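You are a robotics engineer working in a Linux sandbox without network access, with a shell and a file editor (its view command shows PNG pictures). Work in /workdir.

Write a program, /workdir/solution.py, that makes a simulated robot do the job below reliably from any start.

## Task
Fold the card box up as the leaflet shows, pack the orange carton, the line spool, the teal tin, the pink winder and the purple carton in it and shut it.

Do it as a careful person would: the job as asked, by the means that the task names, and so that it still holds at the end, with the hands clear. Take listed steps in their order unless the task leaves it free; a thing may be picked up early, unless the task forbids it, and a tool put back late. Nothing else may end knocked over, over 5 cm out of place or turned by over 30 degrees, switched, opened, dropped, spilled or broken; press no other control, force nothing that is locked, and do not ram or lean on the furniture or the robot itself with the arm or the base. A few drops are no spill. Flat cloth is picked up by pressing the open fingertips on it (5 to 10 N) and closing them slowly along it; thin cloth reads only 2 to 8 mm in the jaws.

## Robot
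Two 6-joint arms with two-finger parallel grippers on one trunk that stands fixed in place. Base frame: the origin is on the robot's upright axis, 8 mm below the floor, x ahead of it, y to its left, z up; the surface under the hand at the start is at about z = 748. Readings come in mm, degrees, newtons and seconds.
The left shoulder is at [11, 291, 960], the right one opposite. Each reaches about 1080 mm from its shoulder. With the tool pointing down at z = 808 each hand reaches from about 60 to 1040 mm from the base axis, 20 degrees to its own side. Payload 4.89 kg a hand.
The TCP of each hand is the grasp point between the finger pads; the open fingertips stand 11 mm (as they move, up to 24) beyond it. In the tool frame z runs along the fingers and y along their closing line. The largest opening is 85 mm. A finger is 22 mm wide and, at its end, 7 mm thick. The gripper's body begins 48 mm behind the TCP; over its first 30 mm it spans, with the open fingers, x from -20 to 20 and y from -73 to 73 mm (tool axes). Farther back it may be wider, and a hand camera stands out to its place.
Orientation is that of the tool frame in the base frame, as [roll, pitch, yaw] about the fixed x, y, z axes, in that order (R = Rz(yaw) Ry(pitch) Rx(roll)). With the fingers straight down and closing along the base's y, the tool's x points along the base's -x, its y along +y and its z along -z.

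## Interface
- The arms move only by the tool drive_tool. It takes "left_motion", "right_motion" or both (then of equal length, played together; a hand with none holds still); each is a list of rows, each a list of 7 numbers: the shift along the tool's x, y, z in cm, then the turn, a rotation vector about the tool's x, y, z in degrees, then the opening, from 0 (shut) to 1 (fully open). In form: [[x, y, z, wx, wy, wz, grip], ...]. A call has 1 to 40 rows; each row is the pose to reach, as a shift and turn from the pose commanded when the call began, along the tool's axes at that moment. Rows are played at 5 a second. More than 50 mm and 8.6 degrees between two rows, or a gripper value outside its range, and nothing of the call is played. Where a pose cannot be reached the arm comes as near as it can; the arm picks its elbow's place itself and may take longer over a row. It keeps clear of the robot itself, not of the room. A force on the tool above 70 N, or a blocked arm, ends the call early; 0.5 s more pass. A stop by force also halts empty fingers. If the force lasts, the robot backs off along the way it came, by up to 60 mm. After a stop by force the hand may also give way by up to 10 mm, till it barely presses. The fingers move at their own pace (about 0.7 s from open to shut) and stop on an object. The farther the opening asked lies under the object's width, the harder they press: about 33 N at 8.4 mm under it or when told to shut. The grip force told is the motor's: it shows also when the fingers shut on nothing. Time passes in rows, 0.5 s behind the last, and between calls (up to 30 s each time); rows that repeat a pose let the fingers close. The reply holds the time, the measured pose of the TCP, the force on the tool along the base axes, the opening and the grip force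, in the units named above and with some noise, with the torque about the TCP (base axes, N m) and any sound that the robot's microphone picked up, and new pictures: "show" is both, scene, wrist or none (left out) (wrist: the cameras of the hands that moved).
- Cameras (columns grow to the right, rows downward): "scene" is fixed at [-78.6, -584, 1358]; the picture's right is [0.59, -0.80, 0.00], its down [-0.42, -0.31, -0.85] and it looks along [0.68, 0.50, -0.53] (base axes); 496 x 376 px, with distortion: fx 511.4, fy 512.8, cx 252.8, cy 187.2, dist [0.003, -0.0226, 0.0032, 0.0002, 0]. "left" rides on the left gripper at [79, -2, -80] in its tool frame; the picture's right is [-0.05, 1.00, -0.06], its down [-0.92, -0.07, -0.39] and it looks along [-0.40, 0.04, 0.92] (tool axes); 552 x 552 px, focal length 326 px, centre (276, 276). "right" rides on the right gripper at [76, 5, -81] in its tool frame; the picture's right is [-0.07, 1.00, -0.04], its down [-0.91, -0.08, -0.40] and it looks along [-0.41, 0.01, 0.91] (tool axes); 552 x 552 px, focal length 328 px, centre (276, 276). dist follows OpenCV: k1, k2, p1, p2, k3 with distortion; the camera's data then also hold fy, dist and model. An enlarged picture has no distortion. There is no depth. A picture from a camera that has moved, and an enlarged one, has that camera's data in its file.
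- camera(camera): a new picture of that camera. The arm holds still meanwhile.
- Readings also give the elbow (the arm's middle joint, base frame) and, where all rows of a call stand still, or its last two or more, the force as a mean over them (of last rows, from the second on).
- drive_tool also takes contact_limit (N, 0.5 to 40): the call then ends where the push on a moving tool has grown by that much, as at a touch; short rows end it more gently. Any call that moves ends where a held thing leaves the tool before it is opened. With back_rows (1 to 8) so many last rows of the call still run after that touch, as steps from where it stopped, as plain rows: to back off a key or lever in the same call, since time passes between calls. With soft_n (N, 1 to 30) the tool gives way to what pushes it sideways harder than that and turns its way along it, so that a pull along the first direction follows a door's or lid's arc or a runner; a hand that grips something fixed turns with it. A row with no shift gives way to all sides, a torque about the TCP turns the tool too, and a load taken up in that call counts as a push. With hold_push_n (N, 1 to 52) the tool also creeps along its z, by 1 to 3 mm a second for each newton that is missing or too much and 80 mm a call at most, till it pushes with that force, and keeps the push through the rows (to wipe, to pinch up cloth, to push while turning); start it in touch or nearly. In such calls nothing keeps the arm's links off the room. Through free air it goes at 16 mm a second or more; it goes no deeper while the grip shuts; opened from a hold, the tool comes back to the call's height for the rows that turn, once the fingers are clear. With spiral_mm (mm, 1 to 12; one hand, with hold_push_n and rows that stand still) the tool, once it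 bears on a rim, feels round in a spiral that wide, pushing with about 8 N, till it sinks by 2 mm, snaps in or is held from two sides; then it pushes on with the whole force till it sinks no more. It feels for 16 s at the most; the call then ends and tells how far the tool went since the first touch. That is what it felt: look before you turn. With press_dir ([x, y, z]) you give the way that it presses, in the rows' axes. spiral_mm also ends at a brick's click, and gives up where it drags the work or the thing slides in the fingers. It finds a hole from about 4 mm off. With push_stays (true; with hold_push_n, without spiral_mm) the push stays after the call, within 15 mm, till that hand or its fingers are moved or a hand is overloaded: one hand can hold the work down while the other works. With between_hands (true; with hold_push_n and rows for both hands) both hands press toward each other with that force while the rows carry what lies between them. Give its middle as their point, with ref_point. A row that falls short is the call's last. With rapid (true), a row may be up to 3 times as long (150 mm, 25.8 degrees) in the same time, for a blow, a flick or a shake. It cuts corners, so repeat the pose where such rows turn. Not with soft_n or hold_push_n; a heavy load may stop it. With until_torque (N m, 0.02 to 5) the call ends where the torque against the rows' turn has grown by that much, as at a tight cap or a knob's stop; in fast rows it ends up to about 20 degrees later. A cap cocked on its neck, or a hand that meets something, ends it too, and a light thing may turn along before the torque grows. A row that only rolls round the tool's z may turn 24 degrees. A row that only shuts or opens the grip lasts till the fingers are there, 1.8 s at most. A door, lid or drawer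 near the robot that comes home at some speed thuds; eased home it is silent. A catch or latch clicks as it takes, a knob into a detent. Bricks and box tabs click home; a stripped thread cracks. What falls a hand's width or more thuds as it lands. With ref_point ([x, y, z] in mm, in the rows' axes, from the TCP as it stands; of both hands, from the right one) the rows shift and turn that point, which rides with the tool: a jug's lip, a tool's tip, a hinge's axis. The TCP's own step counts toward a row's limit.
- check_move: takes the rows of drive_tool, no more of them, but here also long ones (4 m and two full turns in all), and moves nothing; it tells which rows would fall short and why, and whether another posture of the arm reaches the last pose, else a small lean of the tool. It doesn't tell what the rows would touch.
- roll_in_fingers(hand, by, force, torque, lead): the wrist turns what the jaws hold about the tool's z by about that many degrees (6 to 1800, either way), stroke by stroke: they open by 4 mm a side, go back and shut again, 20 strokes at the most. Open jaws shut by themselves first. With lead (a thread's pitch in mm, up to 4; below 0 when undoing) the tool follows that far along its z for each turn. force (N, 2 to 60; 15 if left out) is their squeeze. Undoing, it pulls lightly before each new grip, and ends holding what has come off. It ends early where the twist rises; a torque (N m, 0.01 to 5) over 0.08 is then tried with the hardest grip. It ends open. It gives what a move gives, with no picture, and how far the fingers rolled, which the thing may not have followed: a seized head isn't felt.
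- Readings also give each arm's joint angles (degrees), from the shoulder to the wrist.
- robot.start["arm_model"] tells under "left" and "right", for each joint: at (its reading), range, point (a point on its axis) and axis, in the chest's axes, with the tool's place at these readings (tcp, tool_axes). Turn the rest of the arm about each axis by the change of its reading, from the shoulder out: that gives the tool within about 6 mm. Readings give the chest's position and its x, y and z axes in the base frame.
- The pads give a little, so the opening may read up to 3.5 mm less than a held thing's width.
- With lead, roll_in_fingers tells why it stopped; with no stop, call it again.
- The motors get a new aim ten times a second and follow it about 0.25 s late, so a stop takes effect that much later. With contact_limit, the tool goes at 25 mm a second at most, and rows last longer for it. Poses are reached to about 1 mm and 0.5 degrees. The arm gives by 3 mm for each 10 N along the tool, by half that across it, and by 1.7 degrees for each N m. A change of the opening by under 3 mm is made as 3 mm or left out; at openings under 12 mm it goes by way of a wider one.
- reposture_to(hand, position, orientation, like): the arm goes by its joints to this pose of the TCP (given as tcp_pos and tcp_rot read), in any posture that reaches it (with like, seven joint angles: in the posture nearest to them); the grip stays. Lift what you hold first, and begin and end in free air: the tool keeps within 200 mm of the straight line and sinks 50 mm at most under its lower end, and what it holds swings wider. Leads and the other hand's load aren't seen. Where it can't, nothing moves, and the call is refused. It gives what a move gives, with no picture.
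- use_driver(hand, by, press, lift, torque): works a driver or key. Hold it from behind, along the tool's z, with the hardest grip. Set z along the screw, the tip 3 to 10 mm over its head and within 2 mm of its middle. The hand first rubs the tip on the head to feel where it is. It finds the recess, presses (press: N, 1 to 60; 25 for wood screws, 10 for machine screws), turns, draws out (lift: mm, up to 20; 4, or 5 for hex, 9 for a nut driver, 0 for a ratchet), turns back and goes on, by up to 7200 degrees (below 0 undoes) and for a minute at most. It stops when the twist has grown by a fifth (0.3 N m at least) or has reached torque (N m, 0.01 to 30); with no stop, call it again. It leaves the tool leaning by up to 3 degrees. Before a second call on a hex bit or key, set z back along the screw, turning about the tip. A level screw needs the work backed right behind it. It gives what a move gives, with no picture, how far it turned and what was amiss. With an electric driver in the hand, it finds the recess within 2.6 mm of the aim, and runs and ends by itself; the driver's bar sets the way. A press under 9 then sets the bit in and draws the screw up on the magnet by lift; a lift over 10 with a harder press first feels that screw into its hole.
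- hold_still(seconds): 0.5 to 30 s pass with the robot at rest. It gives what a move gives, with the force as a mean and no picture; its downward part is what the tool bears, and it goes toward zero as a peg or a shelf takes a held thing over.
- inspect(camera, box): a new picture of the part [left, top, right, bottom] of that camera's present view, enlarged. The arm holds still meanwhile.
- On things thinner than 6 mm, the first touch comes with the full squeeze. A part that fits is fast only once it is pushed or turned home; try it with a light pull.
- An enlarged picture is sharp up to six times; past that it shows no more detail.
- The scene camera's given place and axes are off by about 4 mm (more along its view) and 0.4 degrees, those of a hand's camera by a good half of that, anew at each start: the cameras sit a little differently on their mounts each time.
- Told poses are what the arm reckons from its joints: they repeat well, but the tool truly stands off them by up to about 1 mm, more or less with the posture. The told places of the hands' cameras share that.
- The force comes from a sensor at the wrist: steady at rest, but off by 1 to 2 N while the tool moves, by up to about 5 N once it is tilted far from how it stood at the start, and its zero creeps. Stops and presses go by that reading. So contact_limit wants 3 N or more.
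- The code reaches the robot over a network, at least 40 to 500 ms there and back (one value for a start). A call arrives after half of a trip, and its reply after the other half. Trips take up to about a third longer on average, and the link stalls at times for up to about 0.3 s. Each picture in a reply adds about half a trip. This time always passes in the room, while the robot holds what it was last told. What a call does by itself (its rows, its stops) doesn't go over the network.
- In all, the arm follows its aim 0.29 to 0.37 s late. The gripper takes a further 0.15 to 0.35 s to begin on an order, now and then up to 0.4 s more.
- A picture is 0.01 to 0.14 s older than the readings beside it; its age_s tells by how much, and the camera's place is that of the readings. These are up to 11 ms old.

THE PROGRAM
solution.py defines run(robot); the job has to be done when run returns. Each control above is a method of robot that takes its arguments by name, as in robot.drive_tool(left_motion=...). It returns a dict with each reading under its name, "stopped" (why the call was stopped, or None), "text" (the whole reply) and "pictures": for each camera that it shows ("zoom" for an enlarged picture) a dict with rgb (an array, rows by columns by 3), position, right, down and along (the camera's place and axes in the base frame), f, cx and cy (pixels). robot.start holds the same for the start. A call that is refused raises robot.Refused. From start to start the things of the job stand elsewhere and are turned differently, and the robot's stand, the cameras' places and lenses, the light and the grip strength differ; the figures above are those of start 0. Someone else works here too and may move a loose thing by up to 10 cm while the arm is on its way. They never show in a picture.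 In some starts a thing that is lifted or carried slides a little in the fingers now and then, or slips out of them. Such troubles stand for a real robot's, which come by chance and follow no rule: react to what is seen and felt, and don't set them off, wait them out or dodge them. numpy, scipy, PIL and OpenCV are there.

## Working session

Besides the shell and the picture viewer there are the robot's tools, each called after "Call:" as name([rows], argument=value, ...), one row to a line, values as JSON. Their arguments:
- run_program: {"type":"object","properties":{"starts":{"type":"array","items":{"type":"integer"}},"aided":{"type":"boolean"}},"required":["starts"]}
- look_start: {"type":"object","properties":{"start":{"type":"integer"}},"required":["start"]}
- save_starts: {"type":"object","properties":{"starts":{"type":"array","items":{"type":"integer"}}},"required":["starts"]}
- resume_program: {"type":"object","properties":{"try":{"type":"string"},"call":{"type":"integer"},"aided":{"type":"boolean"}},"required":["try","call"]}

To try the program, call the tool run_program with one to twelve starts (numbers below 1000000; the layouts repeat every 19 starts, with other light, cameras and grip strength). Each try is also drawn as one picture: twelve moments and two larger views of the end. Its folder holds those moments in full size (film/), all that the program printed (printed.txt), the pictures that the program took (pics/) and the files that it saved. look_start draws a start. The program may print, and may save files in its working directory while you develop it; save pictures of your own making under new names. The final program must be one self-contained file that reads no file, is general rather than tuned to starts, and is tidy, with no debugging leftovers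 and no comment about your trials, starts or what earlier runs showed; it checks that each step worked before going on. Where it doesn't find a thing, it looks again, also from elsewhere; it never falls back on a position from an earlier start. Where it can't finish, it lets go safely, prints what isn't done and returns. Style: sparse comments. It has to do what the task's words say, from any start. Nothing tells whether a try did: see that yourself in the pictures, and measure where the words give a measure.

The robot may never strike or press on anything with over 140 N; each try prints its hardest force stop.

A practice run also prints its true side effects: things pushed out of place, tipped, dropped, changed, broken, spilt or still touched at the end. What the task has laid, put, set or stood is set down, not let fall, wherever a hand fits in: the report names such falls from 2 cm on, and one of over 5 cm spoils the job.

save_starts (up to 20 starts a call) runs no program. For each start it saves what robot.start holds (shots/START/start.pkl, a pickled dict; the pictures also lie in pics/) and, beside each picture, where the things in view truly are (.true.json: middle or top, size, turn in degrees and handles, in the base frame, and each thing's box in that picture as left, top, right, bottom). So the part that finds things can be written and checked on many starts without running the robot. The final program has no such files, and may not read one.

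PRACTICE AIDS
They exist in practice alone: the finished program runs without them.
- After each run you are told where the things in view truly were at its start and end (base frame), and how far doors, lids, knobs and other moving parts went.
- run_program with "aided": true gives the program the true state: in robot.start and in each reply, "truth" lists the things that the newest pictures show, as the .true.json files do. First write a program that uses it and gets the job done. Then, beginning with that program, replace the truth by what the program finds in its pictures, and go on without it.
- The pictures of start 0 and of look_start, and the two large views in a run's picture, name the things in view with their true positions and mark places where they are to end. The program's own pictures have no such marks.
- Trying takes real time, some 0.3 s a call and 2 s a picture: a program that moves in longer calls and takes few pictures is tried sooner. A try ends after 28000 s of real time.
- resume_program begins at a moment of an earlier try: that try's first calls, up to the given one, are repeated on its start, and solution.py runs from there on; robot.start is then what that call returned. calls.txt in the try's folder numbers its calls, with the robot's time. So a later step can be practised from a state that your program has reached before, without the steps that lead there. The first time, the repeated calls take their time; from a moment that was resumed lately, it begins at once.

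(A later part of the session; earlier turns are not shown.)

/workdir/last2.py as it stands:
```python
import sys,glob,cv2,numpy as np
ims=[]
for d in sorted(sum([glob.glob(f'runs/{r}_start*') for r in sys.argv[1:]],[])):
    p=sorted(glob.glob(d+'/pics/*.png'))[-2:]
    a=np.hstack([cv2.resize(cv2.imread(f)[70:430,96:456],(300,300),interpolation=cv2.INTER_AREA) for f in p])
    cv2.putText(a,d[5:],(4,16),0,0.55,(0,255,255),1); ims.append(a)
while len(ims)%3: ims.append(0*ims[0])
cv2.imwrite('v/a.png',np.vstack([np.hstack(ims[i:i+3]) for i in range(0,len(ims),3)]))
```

```bash
cd /workdir && for r in runs/067_*; do echo; echo $r $(grep -h "angle flap" $r/log.txt); grep -E " grasp<" $r/log.txt | sed -E 's/.* w/w/' | tr '\n' ' '; done; echo; grep -B9 MISSED runs/067_start1902/log.txt | sed -E 's/ \| .*//' | cut -c1-150;  grep -B7 MISSED runs/067_start1908/log.txt | sed -E 's/ \| .*//'| cut -c1-150; grep -A22 "step 10" runs/067_start1907/log.txt | grep -E "fit|angle|pinch"  | cut -c1-130
```

```text
runs/067_start13 angle flap 0 angle flap 66
w70.5/0 w49.9/18 w69.3/0 w48.4/15 w63.2/0 w43.2/18 w46.7/0 w26.1/15 w71.3/0 w50.5/17 w63.2/0 w42.9/18 w38.0/0 w19.1/18 w67.9/0 w48.4/18 
runs/067_start17 angle flap 0 angle flap 66
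w40.0/0 w20.8/18 w69.2/0 w47.5/17 w46.5/0 w25.5/16 w70.5/0 w50.0/17 w62.8/0 w43.5/17 w40.8/0 w20.8/17 w68.5/0 w47.5/18 
runs/067_start1902 angle flap 0 angle flap 66
w72.0/0 w52.5/16 w46.4/0 w26.0/16 w46.4/0 w26.0/16 w72.5/0 w52.5/18 w61.9/0 w42.0/17 w39.7/0 w16.4/0 w13.7/0 w10.5/0 w7.1/0 w2.7/0 w38.9/0 w19.5/17 w65.1/0 w43.3/11 
runs/067_start1904 angle flap 0 angle flap 65
w46.4/0 w25.3/18 w68.5/0 w48.0/17 w64.3/0 w43.2/16 w41.9/0 w21.8/18 w46.4/0 w25.3/18 w68.5/0 w47.7/18 w58.2/0 w38.7/18 w41.3/0 w21.8/18 w65.3/0 w43.2/16 
runs/067_start1907 angle flap 0 angle flap 66
w70.8/0 w50.1/17 w67.2/0 w45.9/15 w40.0/0 w20.4/18 w47.3/0 w26.0/18 w47.3/0 w26.0/20 w70.3/0 w50.1/18 w59.1/0 w40.0/18 w40.3/0 w20.7/18 w66.4/0 w45.6/20 
runs/067_start1908 angle flap 0 angle flap 66
w70.7/0 w51.3/18 w45.9/0 w24.8/13 w45.1/0 w24.8/13 w71.3/0 w51.3/19 w59.9/0 w59.1/0 w39.7/18 w40.0/0 w20.0/19 w68.3/0 w46.4/8 
   things oran[-31,35,14 y0 unseen] line[-54,-10,13 unseen] teal[-7,-8,15 unseen]
270 t816 grasp<put_in<pack R[328.3,-67.4,45.8] F[-0,1,1] w39.7/0
271 t818 lower<grasp<put_in R[328.4,-67.4,7.1] F[-0,1,0] w39.7/0
272 t820 grasp<put_in<pack R[328.3,-67.4,7.1] F[0,1,0] w16.4/0
273 t822 grasp<put_in<pack R[328.3,-67.4,7.1] F[-0,0,0] w13.7/0
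274 t823 grasp<put_in<pack R[328.3,-67.4,7.1] F[0,1,0] w10.5/0
275 t826 grasp<put_in<pack R[328.3,-67.4,7.1] F[0,1,0] w7.1/0
276 t828 grasp<put_in<pack R[328.3,-67.4,7.2] F[-0,1,0] w2.7/0
277 t829 carry<carry<grasp R[328.3,-67.4,54.4] F[-0,1,0] w2.7/0
   MISSED 277 pack ('pink winder',) nothing is in the fingers
== step 14 pack the teal tin call 247
248 t732 travel<rest<hover L[-278.4,39.9,171.4] F[0,-0,-0] w0.0/18
249 t734 travel<look<hover R[275.8,80.9,75.2] F[0,0,0] w84.8/0
   things oran[-32,36,13 y0 unseen] line[-47,-11,11 unseen]
250 t737 grasp<put_in<pack R[276.9,81.9,44.8] F[1,-0,0] w59.9/0
251 t739 lower<grasp<put_in R[276.5,82.1,19.9] F[1,0,-0] w59.9/0
   ! stopped in row 8 (right hand): touch
   MISSED 251 pack ('teal tin',) the fingers met something
   fit True like 0.89/0.86 at 787,-53,736 405 back 36 err 0.3,0.2,0.2
   angle flap 0
233 t696 travel<pinch<fold_flap R[-0.1,216.4,128.5] F[-1,-2,0] w30.0/0
234 t698 lower<pinch<fold_flap R[0.7,186.4,95.9] F[-0,-1,-1] w30.0/0
235 t701 pinch<fold_flap R[0.5,185.6,95.6] F[0,-2,-0] w2.8/28
   fit True like 0.87/0.86 at 787,-53,736 405 back 36 err 0.2,-0.4,0.1
   angle flap 66
242 t724 travel<pinch<turn_box R[-91.0,15.9,71.3] F[1,0,-0] w30.0/0
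243 t727 lower<pinch<turn_box R[-91.1,14.9,27.1] F[-0,0,-0] w30.0/0
244 t729 pinch<turn_box R[-91.4,14.9,27.2] F[0,1,-0] w2.8/28
```

```bash
cd /workdir && ./mk final && mkdir -p old/v68 && cp base.py see.py things.py job.py solution.py old/v68/ && grep -nE "truth|pickle|open\(|log\(\"" solution.py; wc -l solution.py; md5sum solution.py
```

```text
1489 solution.py
4e1cebde039e5b6cdb3fc8772e93c3a0  solution.py
```

Call:
run_program(starts=[1910,1911,1912,1913,1914,1915,1916,1917,1918,1919])

```text
start 1910: the program ran to its end; ended at 889 s after 308 calls; force stops 0; side effects: none; picture: runs/068_start1910/film.png
truly, at the start (base frame, mm): card box middle [675.0, 30.0, 743.0], turned -151.0 degrees; orange carton middle [786.0, 167.0, 752.0], turned 104.0 degrees; card box inside top [676.0, 28.0, 745.0], turned -151.0 degrees; line spool middle [755.0, -281.0, 751.0], turned -111.0 degrees; teal tin middle [626.0, -282.0, 752.0], turned -177.0 degrees; pink winder middle [880.0, -315.0, 751.0], turned -137.0 degrees; purple carton middle [558.0, 209.0, 751.0], turned 170.0 degrees; card box inner wall middle [615.0, 137.0, 743.0], turned to 0.0 degrees (shut 90.0, open 0.0); card box wall top middle [626.0, 118.0, 743.0], turned to -0.0 degrees (shut 90.0, open 0.0); card box right front ear middle [540.0, 45.0, 743.0], turned to 0.0 degrees (shut 90.0, open 0.0); card box front wall middle [637.0, 98.0, 743.0], turned to -0.0 degrees (shut 90.0, open 0.0); card box right side middle [579.0, -24.0, 743.0], turned to 0.0 degrees (shut 90.0, open 0.0); card box left front ear middle [733.0, 153.0, 743.0], turned to 0.0 degrees (shut 90.0, open 0.0); card box left side middle [772.0, 84.0, 743.0], turned to 0.0 degrees (shut 90.0,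 open 0.0); card box right back ear middle [617.0, -92.0, 743.0], turned to 0.0 degrees (shut 90.0, open 0.0); card box back wall middle [713.0, -38.0, 743.0], turned to -0.0 degrees (shut 90.0, open 0.0)
truly, at the end (base frame, mm): card box middle [656.0, -110.0, 743.0], turned -10.0 degrees; card box wall top middle [646.0, -165.0, 782.0], turned to 87.4 degrees (shut 90.0, open 0.0); card box front wall middle [646.0, -168.0, 763.0], turned to 89.2 degrees (shut 90.0, open 0.0); card box inner wall middle [647.0, -161.0, 763.0], turned to 91.5 degrees (shut 90.0, open 0.0); card box lid flap middle [648.0, -157.0, 765.0], turned to 85.2 degrees (shut 90.0, open 0.0); card box lid middle [658.0, -103.0, 781.0], turned to 94.1 degrees (shut 90.0, open 0.0); card box right lid wing middle [742.0, -121.0, 767.0], turned to 93.7 degrees (shut 90.0, open 0.0); card box right side middle [746.0, -126.0, 763.0], turned to 92.0 degrees (shut 90.0, open 0.0); card box left side middle [566.0, -93.0, 763.0], turned to 89.9 degrees (shut 90.0, open 0.0); card box back wall middle [667.0, -51.0, 763.0], turned to 86.7 degrees (shut 90.0, open 0.0); card box leaflet middle [977.0, 44.0, 875.0], turned -86.0 degrees
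truly, parts that move: card box inner wall turns from 90 (shut) to 0 (open) degrees: 0 at the start, 0 to 105.6 on the way, 91.5 at the end; card box wall top turns from 90 (shut) to 0 (open) degrees: -0 at the start, -0 to 96.4 on the way, 87.4 at the end; card box right front ear turns from 90 (shut) to 0 (open) degrees: 0 at the start, -68.9 to 168 on the way, 89.5 at the end; card box front wall turns from 90 (shut) to 0 (open) degrees: -0 at the start, -0 to 91.8 on the way, 89.2 at the end; card box right side turns from 90 (shut) to 0 (open) degrees: 0 at the start, 0 to 157.4 on the way, 92 at the end; card box left front ear turns from 90 (shut) to 0 (open) degrees: 0 at the start, -72 to 168.5 on the way, 89.5 at the end; card box left side turns from 90 (shut) to 0 (open) degrees: 0 at the start, 0 to 158.3 on the way, 89.9 at the end; card box right back ear turns from 90 (shut) to 0 (open) degrees: 0 at the start, -68.8 to 167.3 on the way, 89.4 at the end
The box is folded, packed and shut.

start 1911: the program ran to its end; ended at 886 s after 318 calls; force stops 0; side effects: none; picture: runs/068_start1911/film.png
truly, at the start (base frame, mm): card box middle [584.0, -9.0, 738.0], turned 88.0 degrees; orange carton middle [690.0, 179.0, 746.0], turned 104.0 degrees; card box inside top [582.0, -9.0, 739.0], turned 88.0 degrees; line spool middle [523.0, -291.0, 746.0], turned 137.0 degrees; teal tin middle [416.0, 201.0, 747.0], turned 23.0 degrees; pink winder middle [650.0, -247.0, 745.0], turned 22.0 degrees; purple carton middle [463.0, -358.0, 746.0], turned 159.0 degrees; card box right back ear middle [510.0, 104.0, 738.0], turned to 0.0 degrees (shut 90.0, open 0.0); card box right side middle [588.0, 101.0, 738.0], turned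 to 0.0 degrees (shut 90.0, open 0.0); card box right lid wing middle [434.0, 97.0, 738.0], turned to 0.0 degrees (shut 90.0, open 0.0); card box right front ear middle [667.0, 98.0, 738.0], turned to 0.0 degrees (shut 90.0, open 0.0); card box back wall middle [506.0, -7.0, 738.0], turned to -0.0 degrees (shut 90.0, open 0.0); card box lid middle [433.0, -4.0, 738.0], turned to -0.0 degrees (shut 90.0, open 0.0); card box front wall middle [662.0, -12.0, 738.0], turned to -0.0 degrees (shut 90.0, open 0.0); card box lid flap middle [364.0, -2.0, 738.0], turned to 0.0 degrees (shut 90.0, open 0.0); card box left front ear middle [659.0, -122.0, 738.0], turned to 0.0 degrees (shut 90.0, open 0.0)
truly, at the end (base frame, mm): card box middle [559.0, -86.0, 738.0], turned -10.0 degrees; card box wall top middle [549.0, -141.0, 776.0], turned to 88.6 degrees (shut 90.0, open 0.0); card box front wall middle [548.0, -145.0, 757.0], turned to 89.2 degrees (shut 90.0, open 0.0); card box inner wall middle [549.0, -138.0, 757.0], turned to 90.3 degrees (shut 90.0, open 0.0); card box lid flap middle [550.0, -133.0, 760.0], turned to 85.5 degrees (shut 90.0, open 0.0); card box lid middle [560.0, -79.0, 775.0], turned to 93.7 degrees (shut 90.0, open 0.0); card box right side middle [648.0, -102.0, 757.0], turned to 92.0 degrees (shut 90.0, open 0.0); card box left side middle [469.0, -70.0, 757.0], turned to 90.2 degrees (shut 90.0, open 0.0); card box back wall middle [569.0, -27.0, 757.0], turned to 86.7 degrees (shut 90.0, open 0.0); card box leaflet middle [894.0, 58.0, 869.0], turned -87.0 degrees
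truly, parts that move: card box right back ear turns from 90 (shut) to 0 (open) degrees: 0 at the start, -71.2 to 169.2 on the way, 89.4 at the end; card box right side turns from 90 (shut) to 0 (open) degrees: 0 at the start, 0 to 158.1 on the way, 92 at the end; card box right lid wing turns from 90 (shut) to 0 (open) degrees: 0 at the start, 0 to 162.9 on the way, 92.2 at the end; card box right front ear turns from 90 (shut) to 0 (open) degrees: 0 at the start, -71.3 to 169.8 on the way, 89.5 at the end; card box back wall turns from 90 (shut) to 0 (open) degrees: -0 at the start, -0.1 to 91.4 on the way, 86.7 at the end; card box lid turns from 90 (shut) to 0 (open) degrees: -0 at the start, -0.1 to 93.7 on the way, 93.7 at the end; card box front wall turns from 90 (shut) to 0 (open) degrees: -0 at the start, -0 to 91.8 on the way, 89.2 at the end; card box lid flap turns from 90 (shut) to 0 (open) degrees: 0 at the start, 0 to 127.3 on the way, 85.5 at the end
The box is folded, packed and shut.

start 1912: the program ran to its end; ended at 880 s after 325 calls; force stops 0; side effects: none; picture: runs/068_start1912/film.png
truly, at the start (base frame, mm): card box middle [646.0, -14.0, 737.0], turned -104.0 degrees; orange carton middle [595.0, -209.0, 745.0], turned 6.0 degrees; card box inside top [648.0, -14.0, 738.0], turned -104.0 degrees; line spool middle [775.0, -284.0, 745.0], turned 166.0 degrees; teal tin middle [714.0, -270.0, 745.0], turned -18.0 degrees; pink winder middle [609.0, 208.0, 745.0], turned 97.0 degrees; purple carton middle [737.0, 234.0, 745.0], turned -102.0 degrees; card box left front ear middle [596.0, 112.0, 737.0], turned to 0.0 degrees (shut 90.0, open 0.0); card box left side middle [673.0, 94.0, 737.0], turned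 to 0.0 degrees (shut 90.0, open 0.0); card box left back ear middle [748.0, 75.0, 737.0], turned to 0.0 degrees (shut 90.0, open 0.0); card box front wall middle [570.0, 5.0, 737.0], turned to -0.0 degrees (shut 90.0, open 0.0); card box wall top middle [549.0, 10.0, 737.0], turned to -0.0 degrees (shut 90.0, open 0.0); card box inner wall middle [527.0, 16.0, 737.0], turned to 0.0 degrees (shut 90.0, open 0.0); card box right side middle [620.0, -121.0, 737.0], turned to 0.0 degrees (shut 90.0, open 0.0); card box back wall middle [722.0, -33.0, 737.0], turned to -0.0 degrees (shut 90.0, open 0.0); card box left lid wing middle [820.0, 47.0, 737.0], turned to 0.0 degrees (shut 90.0, open 0.0)
truly, at the end (base frame, mm): card box middle [667.0, -97.0, 737.0], turned -10.0 degrees; card box wall top middle [657.0, -152.0, 775.0], turned to 87.9 degrees (shut 90.0, open 0.0); card box front wall middle [657.0, -156.0, 756.0], turned to 89.2 degrees (shut 90.0, open 0.0); card box inner wall middle [658.0, -149.0, 756.0], turned to 91.0 degrees (shut 90.0, open 0.0); card box lid flap middle [659.0, -144.0, 758.0], turned to 85.2 degrees (shut 90.0, open 0.0); card box lid middle [669.0, -90.0, 774.0], turned to 94.0 degrees (shut 90.0, open 0.0); card box right side middle [757.0, -113.0, 756.0], turned to 92.0 degrees (shut 90.0, open 0.0); card box left lid wing middle [583.0, -77.0, 760.0], turned to 91.3 degrees (shut 90.0, open 0.0); card box left side middle [577.0, -81.0, 756.0], turned to 89.8 degrees (shut 90.0, open 0.0); card box back wall middle [678.0, -38.0, 756.0], turned to 86.7 degrees (shut 90.0, open 0.0); primer tin middle [1014.0, -382.0, 763.0], turned -110.0 degrees
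truly, parts that move: card box left front ear turns from 90 (shut) to 0 (open) degrees: 0 at the start, -69.9 to 171.6 on the way, 89.5 at the end; card box left side turns from 90 (shut) to 0 (open) degrees: 0 at the start, 0 to 157.7 on the way, 89.8 at the end; card box left back ear turns from 90 (shut) to 0 (open) degrees: 0 at the start, -69.9 to 171.6 on the way, 89.2 at the end; card box front wall turns from 90 (shut) to 0 (open) degrees: -0 at the start, -0 to 91.9 on the way, 89.2 at the end; card box wall top turns from 90 (shut) to 0 (open) degrees: -0 at the start, -0 to 97.2 on the way, 87.9 at the end; card box inner wall turns from 90 (shut) to 0 (open) degrees: 0 at the start, 0 to 105.4 on the way, 91 at the end; card box right side turns from 90 (shut) to 0 (open) degrees: 0 at the start, 0 to 158.1 on the way, 92 at the end; card box back wall turns from 90 (shut) to 0 (open) degrees: -0 at the start, -0.1 to 91.6 on the way, 86.7 at the end
The box is folded, packed and shut.

start 1913: the program ran to its end; ended at 927 s after 331 calls; force stops 0; side effects: none; picture: runs/068_start1913/film.png
truly, at the start (base frame, mm): card box middle [580.0, -210.0, 734.0], turned -109.0 degrees; orange carton middle [668.0, 68.0, 743.0], turned 167.0 degrees; card box inside top [581.0, -211.0, 736.0], turned -109.0 degrees; line spool middle [521.0, 35.0, 741.0], turned 101.0 degrees; teal tin middle [424.0, -299.0, 743.0], turned 4.0 degrees; pink winder middle [410.0, -467.0, 742.0], turned 72.0 degrees; purple carton middle [585.0, -441.0, 742.0], turned 153.0 degrees; card box left front ear middle [540.0, -80.0, 734.0], turned to -0.0 degrees (shut 90.0, open 0.0); card box left side middle [615.0, -105.0, 734.0], turned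 to 0.0 degrees (shut 90.0, open 0.0); card box left back ear middle [688.0, -131.0, 734.0], turned to 0.0 degrees (shut 90.0, open 0.0); card box right front ear middle [469.0, -290.0, 734.0], turned to -0.0 degrees (shut 90.0, open 0.0); card box right side middle [544.0, -315.0, 734.0], turned to 0.0 degrees (shut 90.0, open 0.0); card box wall top middle [484.0, -178.0, 734.0], turned to -0.0 degrees (shut 90.0, open 0.0); card box front wall middle [505.0, -185.0, 734.0], turned to -0.0 degrees (shut 90.0, open 0.0); card box inner wall middle [463.0, -171.0, 734.0], turned to -0.0 degrees (shut 90.0, open 0.0); card box right back ear middle [618.0, -340.0, 734.0], turned to 0.0 degrees (shut 90.0, open 0.0)
truly, at the end (base frame, mm): card box middle [602.0, -275.0, 734.0], turned -10.0 degrees; card box inside top [602.0, -274.0, 736.0], turned -10.0 degrees; card box wall top middle [592.0, -330.0, 772.0], turned to 90.0 degrees (shut 90.0, open 0.0); card box front wall middle [591.0, -334.0, 753.0], turned to 89.2 degrees (shut 90.0, open 0.0); card box inner wall middle [593.0, -327.0, 753.0], turned to 88.9 degrees (shut 90.0, open 0.0); card box lid flap middle [593.0, -322.0, 756.0], turned to 85.1 degrees (shut 90.0, open 0.0); card box lid middle [603.0, -268.0, 771.0], turned to 94.1 degrees (shut 90.0, open 0.0); card box right side middle [691.0, -291.0, 753.0], turned to 92.0 degrees (shut 90.0, open 0.0); card box left lid wing middle [518.0, -255.0, 758.0], turned to 92.8 degrees (shut 90.0, open 0.0); card box left side middle [512.0, -259.0, 753.0], turned to 90.0 degrees (shut 90.0, open 0.0); card box back wall middle [612.0, -216.0, 753.0], turned to 86.7 degrees (shut 90.0, open 0.0); primer tin middle [933.0, -547.0, 760.0], turned -36.0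 degrees; card box leaflet middle [944.0, -148.0, 865.0], turned -95.0 degrees
truly, parts that move: card box left front ear turns from 90 (shut) to 0 (open) degrees: -0 at the start, -70.4 to 168.1 on the way, 89.5 at the end; card box left side turns from 90 (shut) to 0 (open) degrees: 0 at the start, 0 to 157.9 on the way, 90 at the end; card box left back ear turns from 90 (shut) to 0 (open) degrees: 0 at the start, -70.4 to 169.9 on the way, 89.2 at the end; card box right front ear turns from 90 (shut) to 0 (open) degrees: -0 at the start, -71.7 to 168.4 on the way, 89.5 at the end; card box right side turns from 90 (shut) to 0 (open) degrees: 0 at the start, 0 to 158.2 on the way, 92 at the end; card box wall top turns from 90 (shut) to 0 (open) degrees: -0 at the start, -0 to 97.3 on the way, 90 at the end; card box front wall turns from 90 (shut) to 0 (open) degrees: -0 at the start, -0 to 91.5 on the way, 89.2 at the end; card box inner wall turns from 90 (shut) to 0 (open) degrees: -0 at the start, -0 to 104.1 on the way, 88.9 at the end
The box is folded, packed and shut.

start 1914: the program ran to its end; ended at 924 s after 344 calls; force stops 0; side effects: none; picture: runs/068_start1914/film.png
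truly, at the start (base frame, mm): card box middle [521.0, -92.0, 745.0], turned -125.0 degrees; orange carton middle [771.0, -11.0, 753.0], turned -83.0 degrees; card box inside top [522.0, -93.0, 747.0], turned -125.0 degrees; line spool middle [620.0, 101.0, 753.0], turned 28.0 degrees; teal tin middle [597.0, -460.0, 753.0], turned -15.0 degrees; pink winder middle [417.0, -277.0, 753.0], turned -101.0 degrees; purple carton middle [761.0, -344.0, 754.0], turned 10.0 degrees; card box left front ear middle [519.0, 44.0, 745.0], turned to 0.0 degrees (shut 90.0, open 0.0); card box left side middle [584.0, -2.0, 745.0], turned to 0.0 degrees (shut 90.0, open 0.0); card box left back ear middle [648.0, -46.0, 745.0], turned to 0.0 degrees (shut 90.0, open 0.0); card box right lid wing middle [589.0, -263.0, 745.0], turned to 0.0 degrees (shut 90.0, open 0.0); card box right back ear middle [521.0, -227.0, 745.0], turned to 0.0 degrees (shut 90.0, open 0.0); card box front wall middle [457.0, -47.0, 745.0], turned to -0.0 degrees (shut 90.0, open 0.0); card box wall top middle [438.0, -34.0, 745.0], turned to -0.0 degrees (shut 90.0, open 0.0); card box inner wall middle [420.0, -22.0, 745.0], turned to -0.0 degrees (shut 90.0, open 0.0); card box left lid wing middle [704.0, -98.0, 745.0], turned to 0.0 degrees (shut 90.0, open 0.0)
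truly, at the end (base frame, mm): card box wall top middle [578.0, -253.0, 784.0], turned to 88.8 degrees (shut 90.0, open 0.0); card box front wall middle [577.0, -256.0, 765.0], turned to 89.2 degrees (shut 90.0, open 0.0); card box inner wall middle [578.0, -249.0, 765.0], turned to 90.2 degrees (shut 90.0, open 0.0); card box lid flap middle [579.0, -245.0, 767.0], turned to 85.0 degrees (shut 90.0, open 0.0); card box lid middle [589.0, -191.0, 782.0], turned to 94.2 degrees (shut 90.0, open 0.0); card box right side middle [677.0, -214.0, 765.0], turned to 92.0 degrees (shut 90.0, open 0.0); card box left side middle [498.0, -182.0, 765.0], turned to 90.0 degrees (shut 90.0, open 0.0); card box back wall middle [599.0, -139.0, 765.0], turned to 86.8 degrees (shut 90.0, open 0.0); primer tin middle [942.0, -524.0, 768.0], turned -56.0 degrees
truly, parts that move: card box left front ear turns from 90 (shut) to 0 (open) degrees: 0 at the start, -71.4 to 169.8 on the way, 89.5 at the end; card box left side turns from 90 (shut) to 0 (open) degrees: 0 at the start, 0 to 158.1 on the way, 90 at the end; card box left back ear turns from 90 (shut) to 0 (open) degrees: 0 at the start, -71.3 to 171.3 on the way, 89.3 at the end; card box right lid wing turns from 90 (shut) to 0 (open) degrees: 0 at the start, 0 to 164.1 on the way, 93.3 at the end; card box right back ear turns from 90 (shut) to 0 (open) degrees: 0 at the start, -72.1 to 170.1 on the way, 89.4 at the end; card box front wall turns from 90 (shut) to 0 (open) degrees: -0 at the start, -0 to 91.8 on the way, 89.2 at the end; card box wall top turns from 90 (shut) to 0 (open) degrees: -0 at the start, -0 to 97.1 on the way, 88.8 at the end; card box inner wall turns from 90 (shut) to 0 (open) degrees: -0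 at the start, -0 to 107.9 on the way, 90.2 at the end
Setback: stopped in row 3 (right hand): the held thing left the tool; the commanded pose is now the measured one.
The box is folded, packed and shut.

start 1915: the program ran to its end; ended at 885 s after 316 calls; force stops 0; side effects: none; picture: runs/068_start1915/film.png
truly, at the start (base frame, mm): card box middle [575.0, -139.0, 744.0], turned -135.0 degrees; orange carton middle [600.0, 117.0, 752.0], turned 9.0 degrees; card box inside top [576.0, -141.0, 745.0], turned -135.0 degrees; line spool middle [705.0, 77.0, 752.0], turned -73.0 degrees; teal tin middle [548.0, -323.0, 753.0], turned 87.0 degrees; pink winder middle [667.0, -469.0, 752.0], turned -88.0 degrees; purple carton middle [671.0, -398.0, 752.0], turned 59.0 degrees; card box left front ear middle [597.0, -5.0, 744.0], turned to 0.0 degrees (shut 90.0, open 0.0); card box inner wall middle [488.0, -52.0, 744.0], turned to 0.0 degrees (shut 90.0, open 0.0); card box wall top middle [504.0, -68.0, 744.0], turned to -0.0 degrees (shut 90.0, open 0.0); card box front wall middle [519.0, -84.0, 744.0], turned to -0.0 degrees (shut 90.0, open 0.0); card box left side middle [653.0, -62.0, 744.0], turned to 0.0 degrees (shut 90.0, open 0.0); card box right lid wing middle [611.0, -320.0, 744.0], turned to 0.0 degrees (shut 90.0, open 0.0); card box left back ear middle [707.0, -117.0, 744.0], turned to 0.0 degrees (shut 90.0, open 0.0); card box right back ear middle [551.0, -272.0, 744.0], turned to 0.0 degrees (shut 90.0, open 0.0); card box lid flap middle [729.0, -296.0, 744.0], turned to 0.0 degrees (shut 90.0, open 0.0)
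truly, at the end (base frame, mm): card box wall top middle [608.0, -303.0, 782.0], turned to 89.2 degrees (shut 90.0, open 0.0); card box front wall middle [607.0, -306.0, 763.0], turned to 89.2 degrees (shut 90.0, open 0.0); card box inner wall middle [609.0, -299.0, 763.0], turned to 89.8 degrees (shut 90.0, open 0.0); card box lid flap middle [609.0, -295.0, 766.0], turned to 85.3 degrees (shut 90.0, open 0.0); card box lid middle [619.0, -241.0, 781.0], turned to 93.9 degrees (shut 90.0, open 0.0); card box right side middle [707.0, -264.0, 763.0], turned to 91.9 degrees (shut 90.0, open 0.0); card box left side middle [528.0, -231.0, 763.0], turned to 90.0 degrees (shut 90.0, open 0.0); card box back wall middle [629.0, -188.0, 763.0], turned to 86.7 degrees (shut 90.0, open 0.0); primer tin middle [986.0, -530.0, 769.0], turned -44.0 degrees
truly, parts that move: card box left front ear turns from 90 (shut) to 0 (open) degrees: 0 at the start, -69.3 to 170 on the way, 89.5 at the end; card box inner wall turns from 90 (shut) to 0 (open) degrees: 0 at the start, 0 to 103.4 on the way, 89.8 at the end; card box wall top turns from 90 (shut) to 0 (open) degrees: -0 at the start, -0 to 97.4 on the way, 89.2 at the end; card box front wall turns from 90 (shut) to 0 (open) degrees: -0 at the start, -0 to 91.4 on the way, 89.2 at the end; card box left side turns from 90 (shut) to 0 (open) degrees: 0 at the start, 0 to 157.5 on the way, 90 at the end; card box right lid wing turns from 90 (shut) to 0 (open) degrees: 0 at the start, 0 to 163.5 on the way, 93.3 at the end; card box left back ear turns from 90 (shut) to 0 (open) degrees: 0 at the start, -69.3 to 169.9 on the way, 89.2 at the end; card box right back ear turns from 90 (shut) to 0 (open) degrees: 0 at the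 start, -70.7 to 167.3 on the way, 89.4 at the end
The box is folded, packed and shut.

start 1916: the program ran to its end; ended at 1152 s after 377 calls; force stops 0; side effects: none; picture: runs/068_start1916/film.png
truly, at the start (base frame, mm): card box middle [488.0, 165.0, 744.0], turned -65.0 degrees; orange carton middle [523.0, -35.0, 752.0], turned 150.0 degrees; card box inside top [490.0, 166.0, 745.0], turned -65.0 degrees; line spool middle [606.0, -132.0, 752.0], turned 161.0 degrees; teal tin middle [734.0, 26.0, 753.0], turned -103.0 degrees; pink winder middle [427.0, 352.0, 752.0], turned 133.0 degrees; purple carton middle [464.0, 446.0, 752.0], turned -77.0 degrees; card box left lid wing middle [584.0, 322.0, 744.0], turned to 0.0 degrees (shut 90.0, open 0.0); card box left back ear middle [511.0, 298.0, 744.0], turned to 0.0 degrees (shut 90.0, open 0.0); card box lid middle [625.0, 230.0, 744.0], turned to -0.0 degrees (shut 90.0, open 0.0); card box lid flap middle [687.0, 259.0, 744.0], turned to 0.0 degrees (shut 90.0, open 0.0); card box left side middle [441.0, 265.0, 744.0], turned to 0.0 degrees (shut 90.0, open 0.0); card box back wall middle [559.0, 198.0, 744.0], turned to -0.0 degrees (shut 90.0, open 0.0); card box right front ear middle [464.0, 31.0, 744.0], turned to 0.0 degrees (shut 90.0, open 0.0); card box right side middle [536.0, 65.0, 744.0], turned to 0.0 degrees (shut 90.0, open 0.0); card box right back ear middle [605.0, 98.0, 744.0], turned to 0.0 degrees (shut 90.0, open 0.0)
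truly, at the end (base frame, mm): card box middle [565.0, 106.0, 744.0], turned -10.0 degrees; card box inside top [565.0, 107.0, 745.0], turned -10.0 degrees; card box wall top middle [555.0, 50.0, 782.0], turned to 87.0 degrees (shut 90.0, open 0.0); card box front wall middle [555.0, 47.0, 763.0], turned to 89.2 degrees (shut 90.0, open 0.0); card box inner wall middle [556.0, 54.0, 764.0], turned to 91.9 degrees (shut 90.0, open 0.0); card box lid flap middle [557.0, 59.0, 766.0], turned to 85.2 degrees (shut 90.0, open 0.0); card box lid middle [566.0, 113.0, 781.0], turned to 94.0 degrees (shut 90.0, open 0.0); card box right side middle [654.0, 89.0, 763.0], turned to 92.0 degrees (shut 90.0, open 0.0); card box left side middle [475.0, 122.0, 763.0], turned to 89.7 degrees (shut 90.0, open 0.0); card box back wall middle [576.0, 165.0, 763.0], turned to 86.7 degrees (shut 90.0, open 0.0); card box leaflet middle [910.0, 270.0, 875.0], turned -87.0 degrees
truly, parts that move: card box left lid wing turns from 90 (shut) to 0 (open) degrees: 0 at the start, 0 to 162.1 on the way, 92.4 at the end; card box left back ear turns from 90 (shut) to 0 (open) degrees: 0 at the start, -72.8 to 167 on the way, 89.2 at the end; card box lid turns from 90 (shut) to 0 (open) degrees: -0 at the start, -0 to 94 on the way, 94 at the end; card box lid flap turns from 90 (shut) to 0 (open) degrees: 0 at the start, 0 to 127 on the way, 85.2 at the end; card box left side turns from 90 (shut) to 0 (open) degrees: 0 at the start, 0 to 158.6 on the way, 89.7 at the end; card box back wall turns from 90 (shut) to 0 (open) degrees: -0 at the start, -0.1 to 91.1 on the way, 86.7 at the end; card box right front ear turns from 90 (shut) to 0 (open) degrees: 0 at the start, -69.3 to 168.7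 on the way, 89.5 at the end; card box right side turns from 90 (shut) to 0 (open) degrees: 0 at the start, 0 to 157.5 on the way, 92 at the end
Setback: stopped in row 4 (left hand): the held thing left the tool; the commanded pose is now the measured one.
Setback: stopped in row 11 (right hand): the held thing left the tool; the commanded pose is now the measured one.
The box is folded, packed and shut.

start 1917: the program ran to its end; ended at 954 s after 328 calls; force stops 1, the hardest at 70 N; side effects: none; picture: runs/068_start1917/film.png
truly, at the start (base frame, mm): card box middle [567.0, 210.0, 749.0], turned -114.0 degrees; orange carton middle [447.0, 422.0, 758.0], turned -70.0 degrees; card box inside top [568.0, 209.0, 751.0], turned -114.0 degrees; line spool middle [652.0, -66.0, 756.0], turned 136.0 degrees; teal tin middle [731.0, -46.0, 757.0], turned -56.0 degrees; pink winder middle [698.0, 383.0, 758.0], turned 177.0 degrees; purple carton middle [579.0, -12.0, 758.0], turned -146.0 degrees; card box right back ear middle [593.0, 78.0, 749.0], turned to 0.0 degrees (shut 90.0, open 0.0); card box right lid wing middle [666.0, 55.0, 749.0], turned to 0.0 degrees (shut 90.0, open 0.0); card box right side middle [522.0, 109.0, 749.0], turned to 0.0 degrees (shut 90.0, open 0.0); card box left front ear middle [539.0, 343.0, 749.0], turned to 0.0 degrees (shut 90.0, open 0.0); card box left side middle [611.0, 311.0, 749.0], turned to 0.0 degrees (shut 90.0, open 0.0); card box right front ear middle [450.0, 141.0, 749.0], turned to 0.0 degrees (shut 90.0, open 0.0); card box wall top middle [475.0, 250.0, 749.0], turned to -0.0 degrees (shut 90.0, open 0.0); card box inner wall middle [455.0, 259.0, 749.0], turned to 0.0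 degrees (shut 90.0, open 0.0); card box front wall middle [495.0, 241.0, 749.0], turned to -0.0 degrees (shut 90.0, open 0.0)
truly, at the end (base frame, mm): card box middle [606.0, 111.0, 749.0], turned -10.0 degrees; card box wall top middle [596.0, 56.0, 788.0], turned to 87.5 degrees (shut 90.0, open 0.0); card box front wall middle [595.0, 53.0, 768.0], turned to 89.2 degrees (shut 90.0, open 0.0); card box inner wall middle [596.0, 60.0, 769.0], turned to 91.4 degrees (shut 90.0, open 0.0); card box lid flap middle [597.0, 64.0, 771.0], turned to 85.1 degrees (shut 90.0, open 0.0); card box lid middle [607.0, 118.0, 786.0], turned to 94.1 degrees (shut 90.0, open 0.0); card box right side middle [695.0, 95.0, 768.0], turned to 91.9 degrees (shut 90.0, open 0.0); card box left lid wing middle [521.0, 132.0, 773.0], turned to 91.4 degrees (shut 90.0, open 0.0); card box left side middle [516.0, 128.0, 768.0], turned to 90.0 degrees (shut 90.0, open 0.0); card box back wall middle [616.0, 171.0, 768.0], turned to 86.7 degrees (shut 90.0, open 0.0); card box leaflet middle [923.0, 278.0, 880.0], turned -79.0 degrees
truly, parts that move: card box right back ear turns from 90 (shut) to 0 (open) degrees: 0 at the start, -68 to 168.8 on the way, 89.4 at the end; card box right lid wing turns from 90 (shut) to 0 (open) degrees: 0 at the start, 0 to 164.6 on the way, 93.3 at the end; card box right side turns from 90 (shut) to 0 (open) degrees: 0 at the start, 0 to 157.2 on the way, 91.9 at the end; card box left front ear turns from 90 (shut) to 0 (open) degrees: 0 at the start, -72.2 to 168.3 on the way, 89.5 at the end; card box left side turns from 90 (shut) to 0 (open) degrees: 0 at the start, 0 to 158.4 on the way, 90 at the end; card box right front ear turns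 from 90 (shut) to 0 (open) degrees: 0 at the start, -68.1 to 168.6 on the way, 89.5 at the end; card box wall top turns from 90 (shut) to 0 (open) degrees: -0 at the start, -0 to 97 on the way, 87.5 at the end; card box inner wall turns from 90 (shut) to 0 (open) degrees: 0 at the start, 0 to 104.6 on the way, 91.4 at the end
Setback: stopped in row 7 (left hand): the force on the tool passed its limit at 70 N (the readings are from after the stop); the commanded pose is now the measured one.
The box is folded, packed and shut.

start 1918: the program ran to its end; ended at 1074 s after 392 calls; force stops 0; side effects: none; picture: runs/068_start1918/film.png
truly, at the start (base frame, mm): card box middle [464.0, 71.0, 749.0], turned -56.0 degrees; orange carton middle [582.0, 341.0, 757.0], turned 105.0 degrees; card box inside top [466.0, 72.0, 750.0], turned -56.0 degrees; line spool middle [386.0, 289.0, 756.0], turned -75.0 degrees; teal tin middle [744.0, -21.0, 758.0], turned -106.0 degrees; pink winder middle [571.0, -120.0, 756.0], turned 106.0 degrees; purple carton middle [630.0, -164.0, 757.0], turned 86.0 degrees; card box right front ear middle [460.0, -65.0, 749.0], turned to 0.0 degrees (shut 90.0, open 0.0); card box right side middle [526.0, -21.0, 749.0], turned to 0.0 degrees (shut 90.0, open 0.0); card box left lid wing middle [535.0, 241.0, 749.0], turned to 0.0 degrees (shut 90.0, open 0.0); card box lid flap middle [647.0, 194.0, 749.0], turned to 0.0 degrees (shut 90.0, open 0.0); card box right back ear middle [590.0, 23.0, 749.0], turned to 0.0 degrees (shut 90.0, open 0.0); card box lid middle [590.0, 156.0, 749.0], turned to -0.0 degrees (shut 90.0, open 0.0); card box left back ear middle [467.0, 206.0, 749.0], turned to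 0.0 degrees (shut 90.0, open 0.0); card box wall top middle [381.0, 15.0, 749.0], turned to -0.0 degrees (shut 90.0, open 0.0); card box front wall middle [399.0, 27.0, 749.0], turned to -0.0 degrees (shut 90.0, open 0.0)
truly, at the end (base frame, mm): card box middle [545.0, 17.0, 749.0], turned -10.0 degrees; card box wall top middle [535.0, -38.0, 787.0], turned to 88.1 degrees (shut 90.0, open 0.0); card box front wall middle [535.0, -42.0, 768.0], turned to 89.2 degrees (shut 90.0, open 0.0); card box inner wall middle [536.0, -35.0, 769.0], turned to 90.8 degrees (shut 90.0, open 0.0); card box lid flap middle [537.0, -30.0, 771.0], turned to 85.4 degrees (shut 90.0, open 0.0); card box lid middle [547.0, 24.0, 786.0], turned to 93.8 degrees (shut 90.0, open 0.0); card box right side middle [635.0, 0.0, 768.0], turned to 91.9 degrees (shut 90.0, open 0.0); card box left side middle [455.0, 33.0, 768.0], turned to 89.7 degrees (shut 90.0, open 0.0); card box back wall middle [556.0, 76.0, 768.0], turned to 86.7 degrees (shut 90.0, open 0.0); card box leaflet middle [922.0, 218.0, 880.0], turned -82.0 degrees
truly, parts that move: card box right front ear turns from 90 (shut) to 0 (open) degrees: 0 at the start, -71.1 to 168.4 on the way, 89.5 at the end; card box right side turns from 90 (shut) to 0 (open) degrees: 0 at the start, 0 to 158.1 on the way, 91.9 at the end; card box left lid wing turns from 90 (shut) to 0 (open) degrees: 0 at the start, 0 to 161 on the way, 91.2 at the end; card box lid flap turns from 90 (shut) to 0 (open) degrees: 0 at the start, 0 to 127.4 on the way, 85.4 at the end; card box right back ear turns from 90 (shut) to 0 (open) degrees: 0 at the start, -71 to 168.2 on the way, 89.4 at the end; card box lid turns from 90 (shut) to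 0 (open) degrees: -0 at the start, -0 to 93.8 on the way, 93.8 at the end; card box left back ear turns from 90 (shut) to 0 (open) degrees: 0 at the start, -70.4 to 168.4 on the way, 89.2 at the end; card box wall top turns from 90 (shut) to 0 (open) degrees: -0 at the start, -0 to 96.6 on the way, 88.1 at the end
Setback: an ear does not stay in.
Setback: stopped in row 14 (right hand): the held thing left the tool; the commanded pose is now the measured one.
Setback: stopped in row 3 (right hand): the held thing left the tool; the commanded pose is now the measured one.
The box is folded, packed and shut.

start 1919: the program ran to its end; ended at 914 s after 354 calls; force stops 0; side effects: none; picture: runs/068_start1919/film.png
truly, at the start (base frame, mm): card box middle [528.0, -104.0, 749.0], turned -115.0 degrees; orange carton middle [741.0, 33.0, 758.0], turned -52.0 degrees; card box inside top [529.0, -104.0, 751.0], turned -115.0 degrees; line spool middle [491.0, -358.0, 756.0], turned 98.0 degrees; teal tin middle [441.0, -260.0, 758.0], turned -56.0 degrees; pink winder middle [697.0, -350.0, 757.0], turned 174.0 degrees; purple carton middle [472.0, 95.0, 757.0], turned 112.0 degrees; card box left front ear middle [501.0, 30.0, 749.0], turned to 0.0 degrees (shut 90.0, open 0.0); card box left side middle [574.0, -3.0, 749.0], turned to 0.0 degrees (shut 90.0, open 0.0); card box left back ear middle [644.0, -35.0, 749.0], turned to 0.0 degrees (shut 90.0, open 0.0); card box front wall middle [456.0, -71.0, 749.0], turned to -0.0 degrees (shut 90.0, open 0.0); card box wall top middle [436.0, -62.0, 749.0], turned to -0.0 degrees (shut 90.0, open 0.0); card box inner wall middle [416.0, -53.0, 749.0], turned to 0.0 degrees (shut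 90.0, open 0.0); card box right back ear middle [552.0, -236.0, 749.0], turned to 0.0 degrees (shut 90.0, open 0.0); card box right lid wing middle [626.0, -259.0, 749.0], turned to 0.0 degrees (shut 90.0, open 0.0); card box left lid wing middle [709.0, -76.0, 749.0], turned to 0.0 degrees (shut 90.0, open 0.0)
truly, at the end (base frame, mm): card box inside top [586.0, -196.0, 751.0], turned -10.0 degrees; card box wall top middle [576.0, -253.0, 787.0], turned to 89.0 degrees (shut 90.0, open 0.0); card box front wall middle [576.0, -256.0, 768.0], turned to 89.2 degrees (shut 90.0, open 0.0); card box inner wall middle [577.0, -249.0, 769.0], turned to 90.0 degrees (shut 90.0, open 0.0); card box lid flap middle [578.0, -244.0, 771.0], turned to 85.2 degrees (shut 90.0, open 0.0); card box lid middle [587.0, -190.0, 786.0], turned to 94.1 degrees (shut 90.0, open 0.0); card box right side middle [675.0, -213.0, 768.0], turned to 92.0 degrees (shut 90.0, open 0.0); card box left lid wing middle [502.0, -178.0, 773.0], turned to 92.6 degrees (shut 90.0, open 0.0); card box left side middle [496.0, -182.0, 768.0], turned to 90.3 degrees (shut 90.0, open 0.0); card box back wall middle [596.0, -138.0, 768.0], turned to 86.7 degrees (shut 90.0, open 0.0); primer tin middle [940.0, -443.0, 772.0], turned -94.0 degrees
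truly, parts that move: card box left front ear turns from 90 (shut) to 0 (open) degrees: 0 at the start, -69.3 to 169.7 on the way, 89.5 at the end; card box left side turns from 90 (shut) to 0 (open) degrees: 0 at the start, 0 to 157.5 on the way, 90.3 at the end; card box left back ear turns from 90 (shut) to 0 (open) degrees: 0 at the start, -69.3 to 168.3 on the way, 89.3 at the end; card box front wall turns from 90 (shut) to 0 (open) degrees: -0 at the start, -0 to 91.8 on the way, 89.2 at the end; card box wall top turns from 90 (shut) to 0 (open) degrees: -0 at the start, -0 to 95.4 on the way, 89 at the end; card box inner wall turns from 90 (shut) to 0 (open) degrees: 0 at the start, 0 to 104.7 on the way, 90 at the end; card box right back ear turns from 90 (shut) to 0 (open) degrees: 0 at the start, -72.5 to 168.6 on the way, 89.4 at the end; card box right lid wing turns from 90 (shut) to 0 (open) degrees: 0 at the start, 0 to 162.2 on the way, 92 at the end
The box is folded, packed and shut.
```

```bash
cd /workdir && python3 last2.py 068
```

```text
(no output)
```

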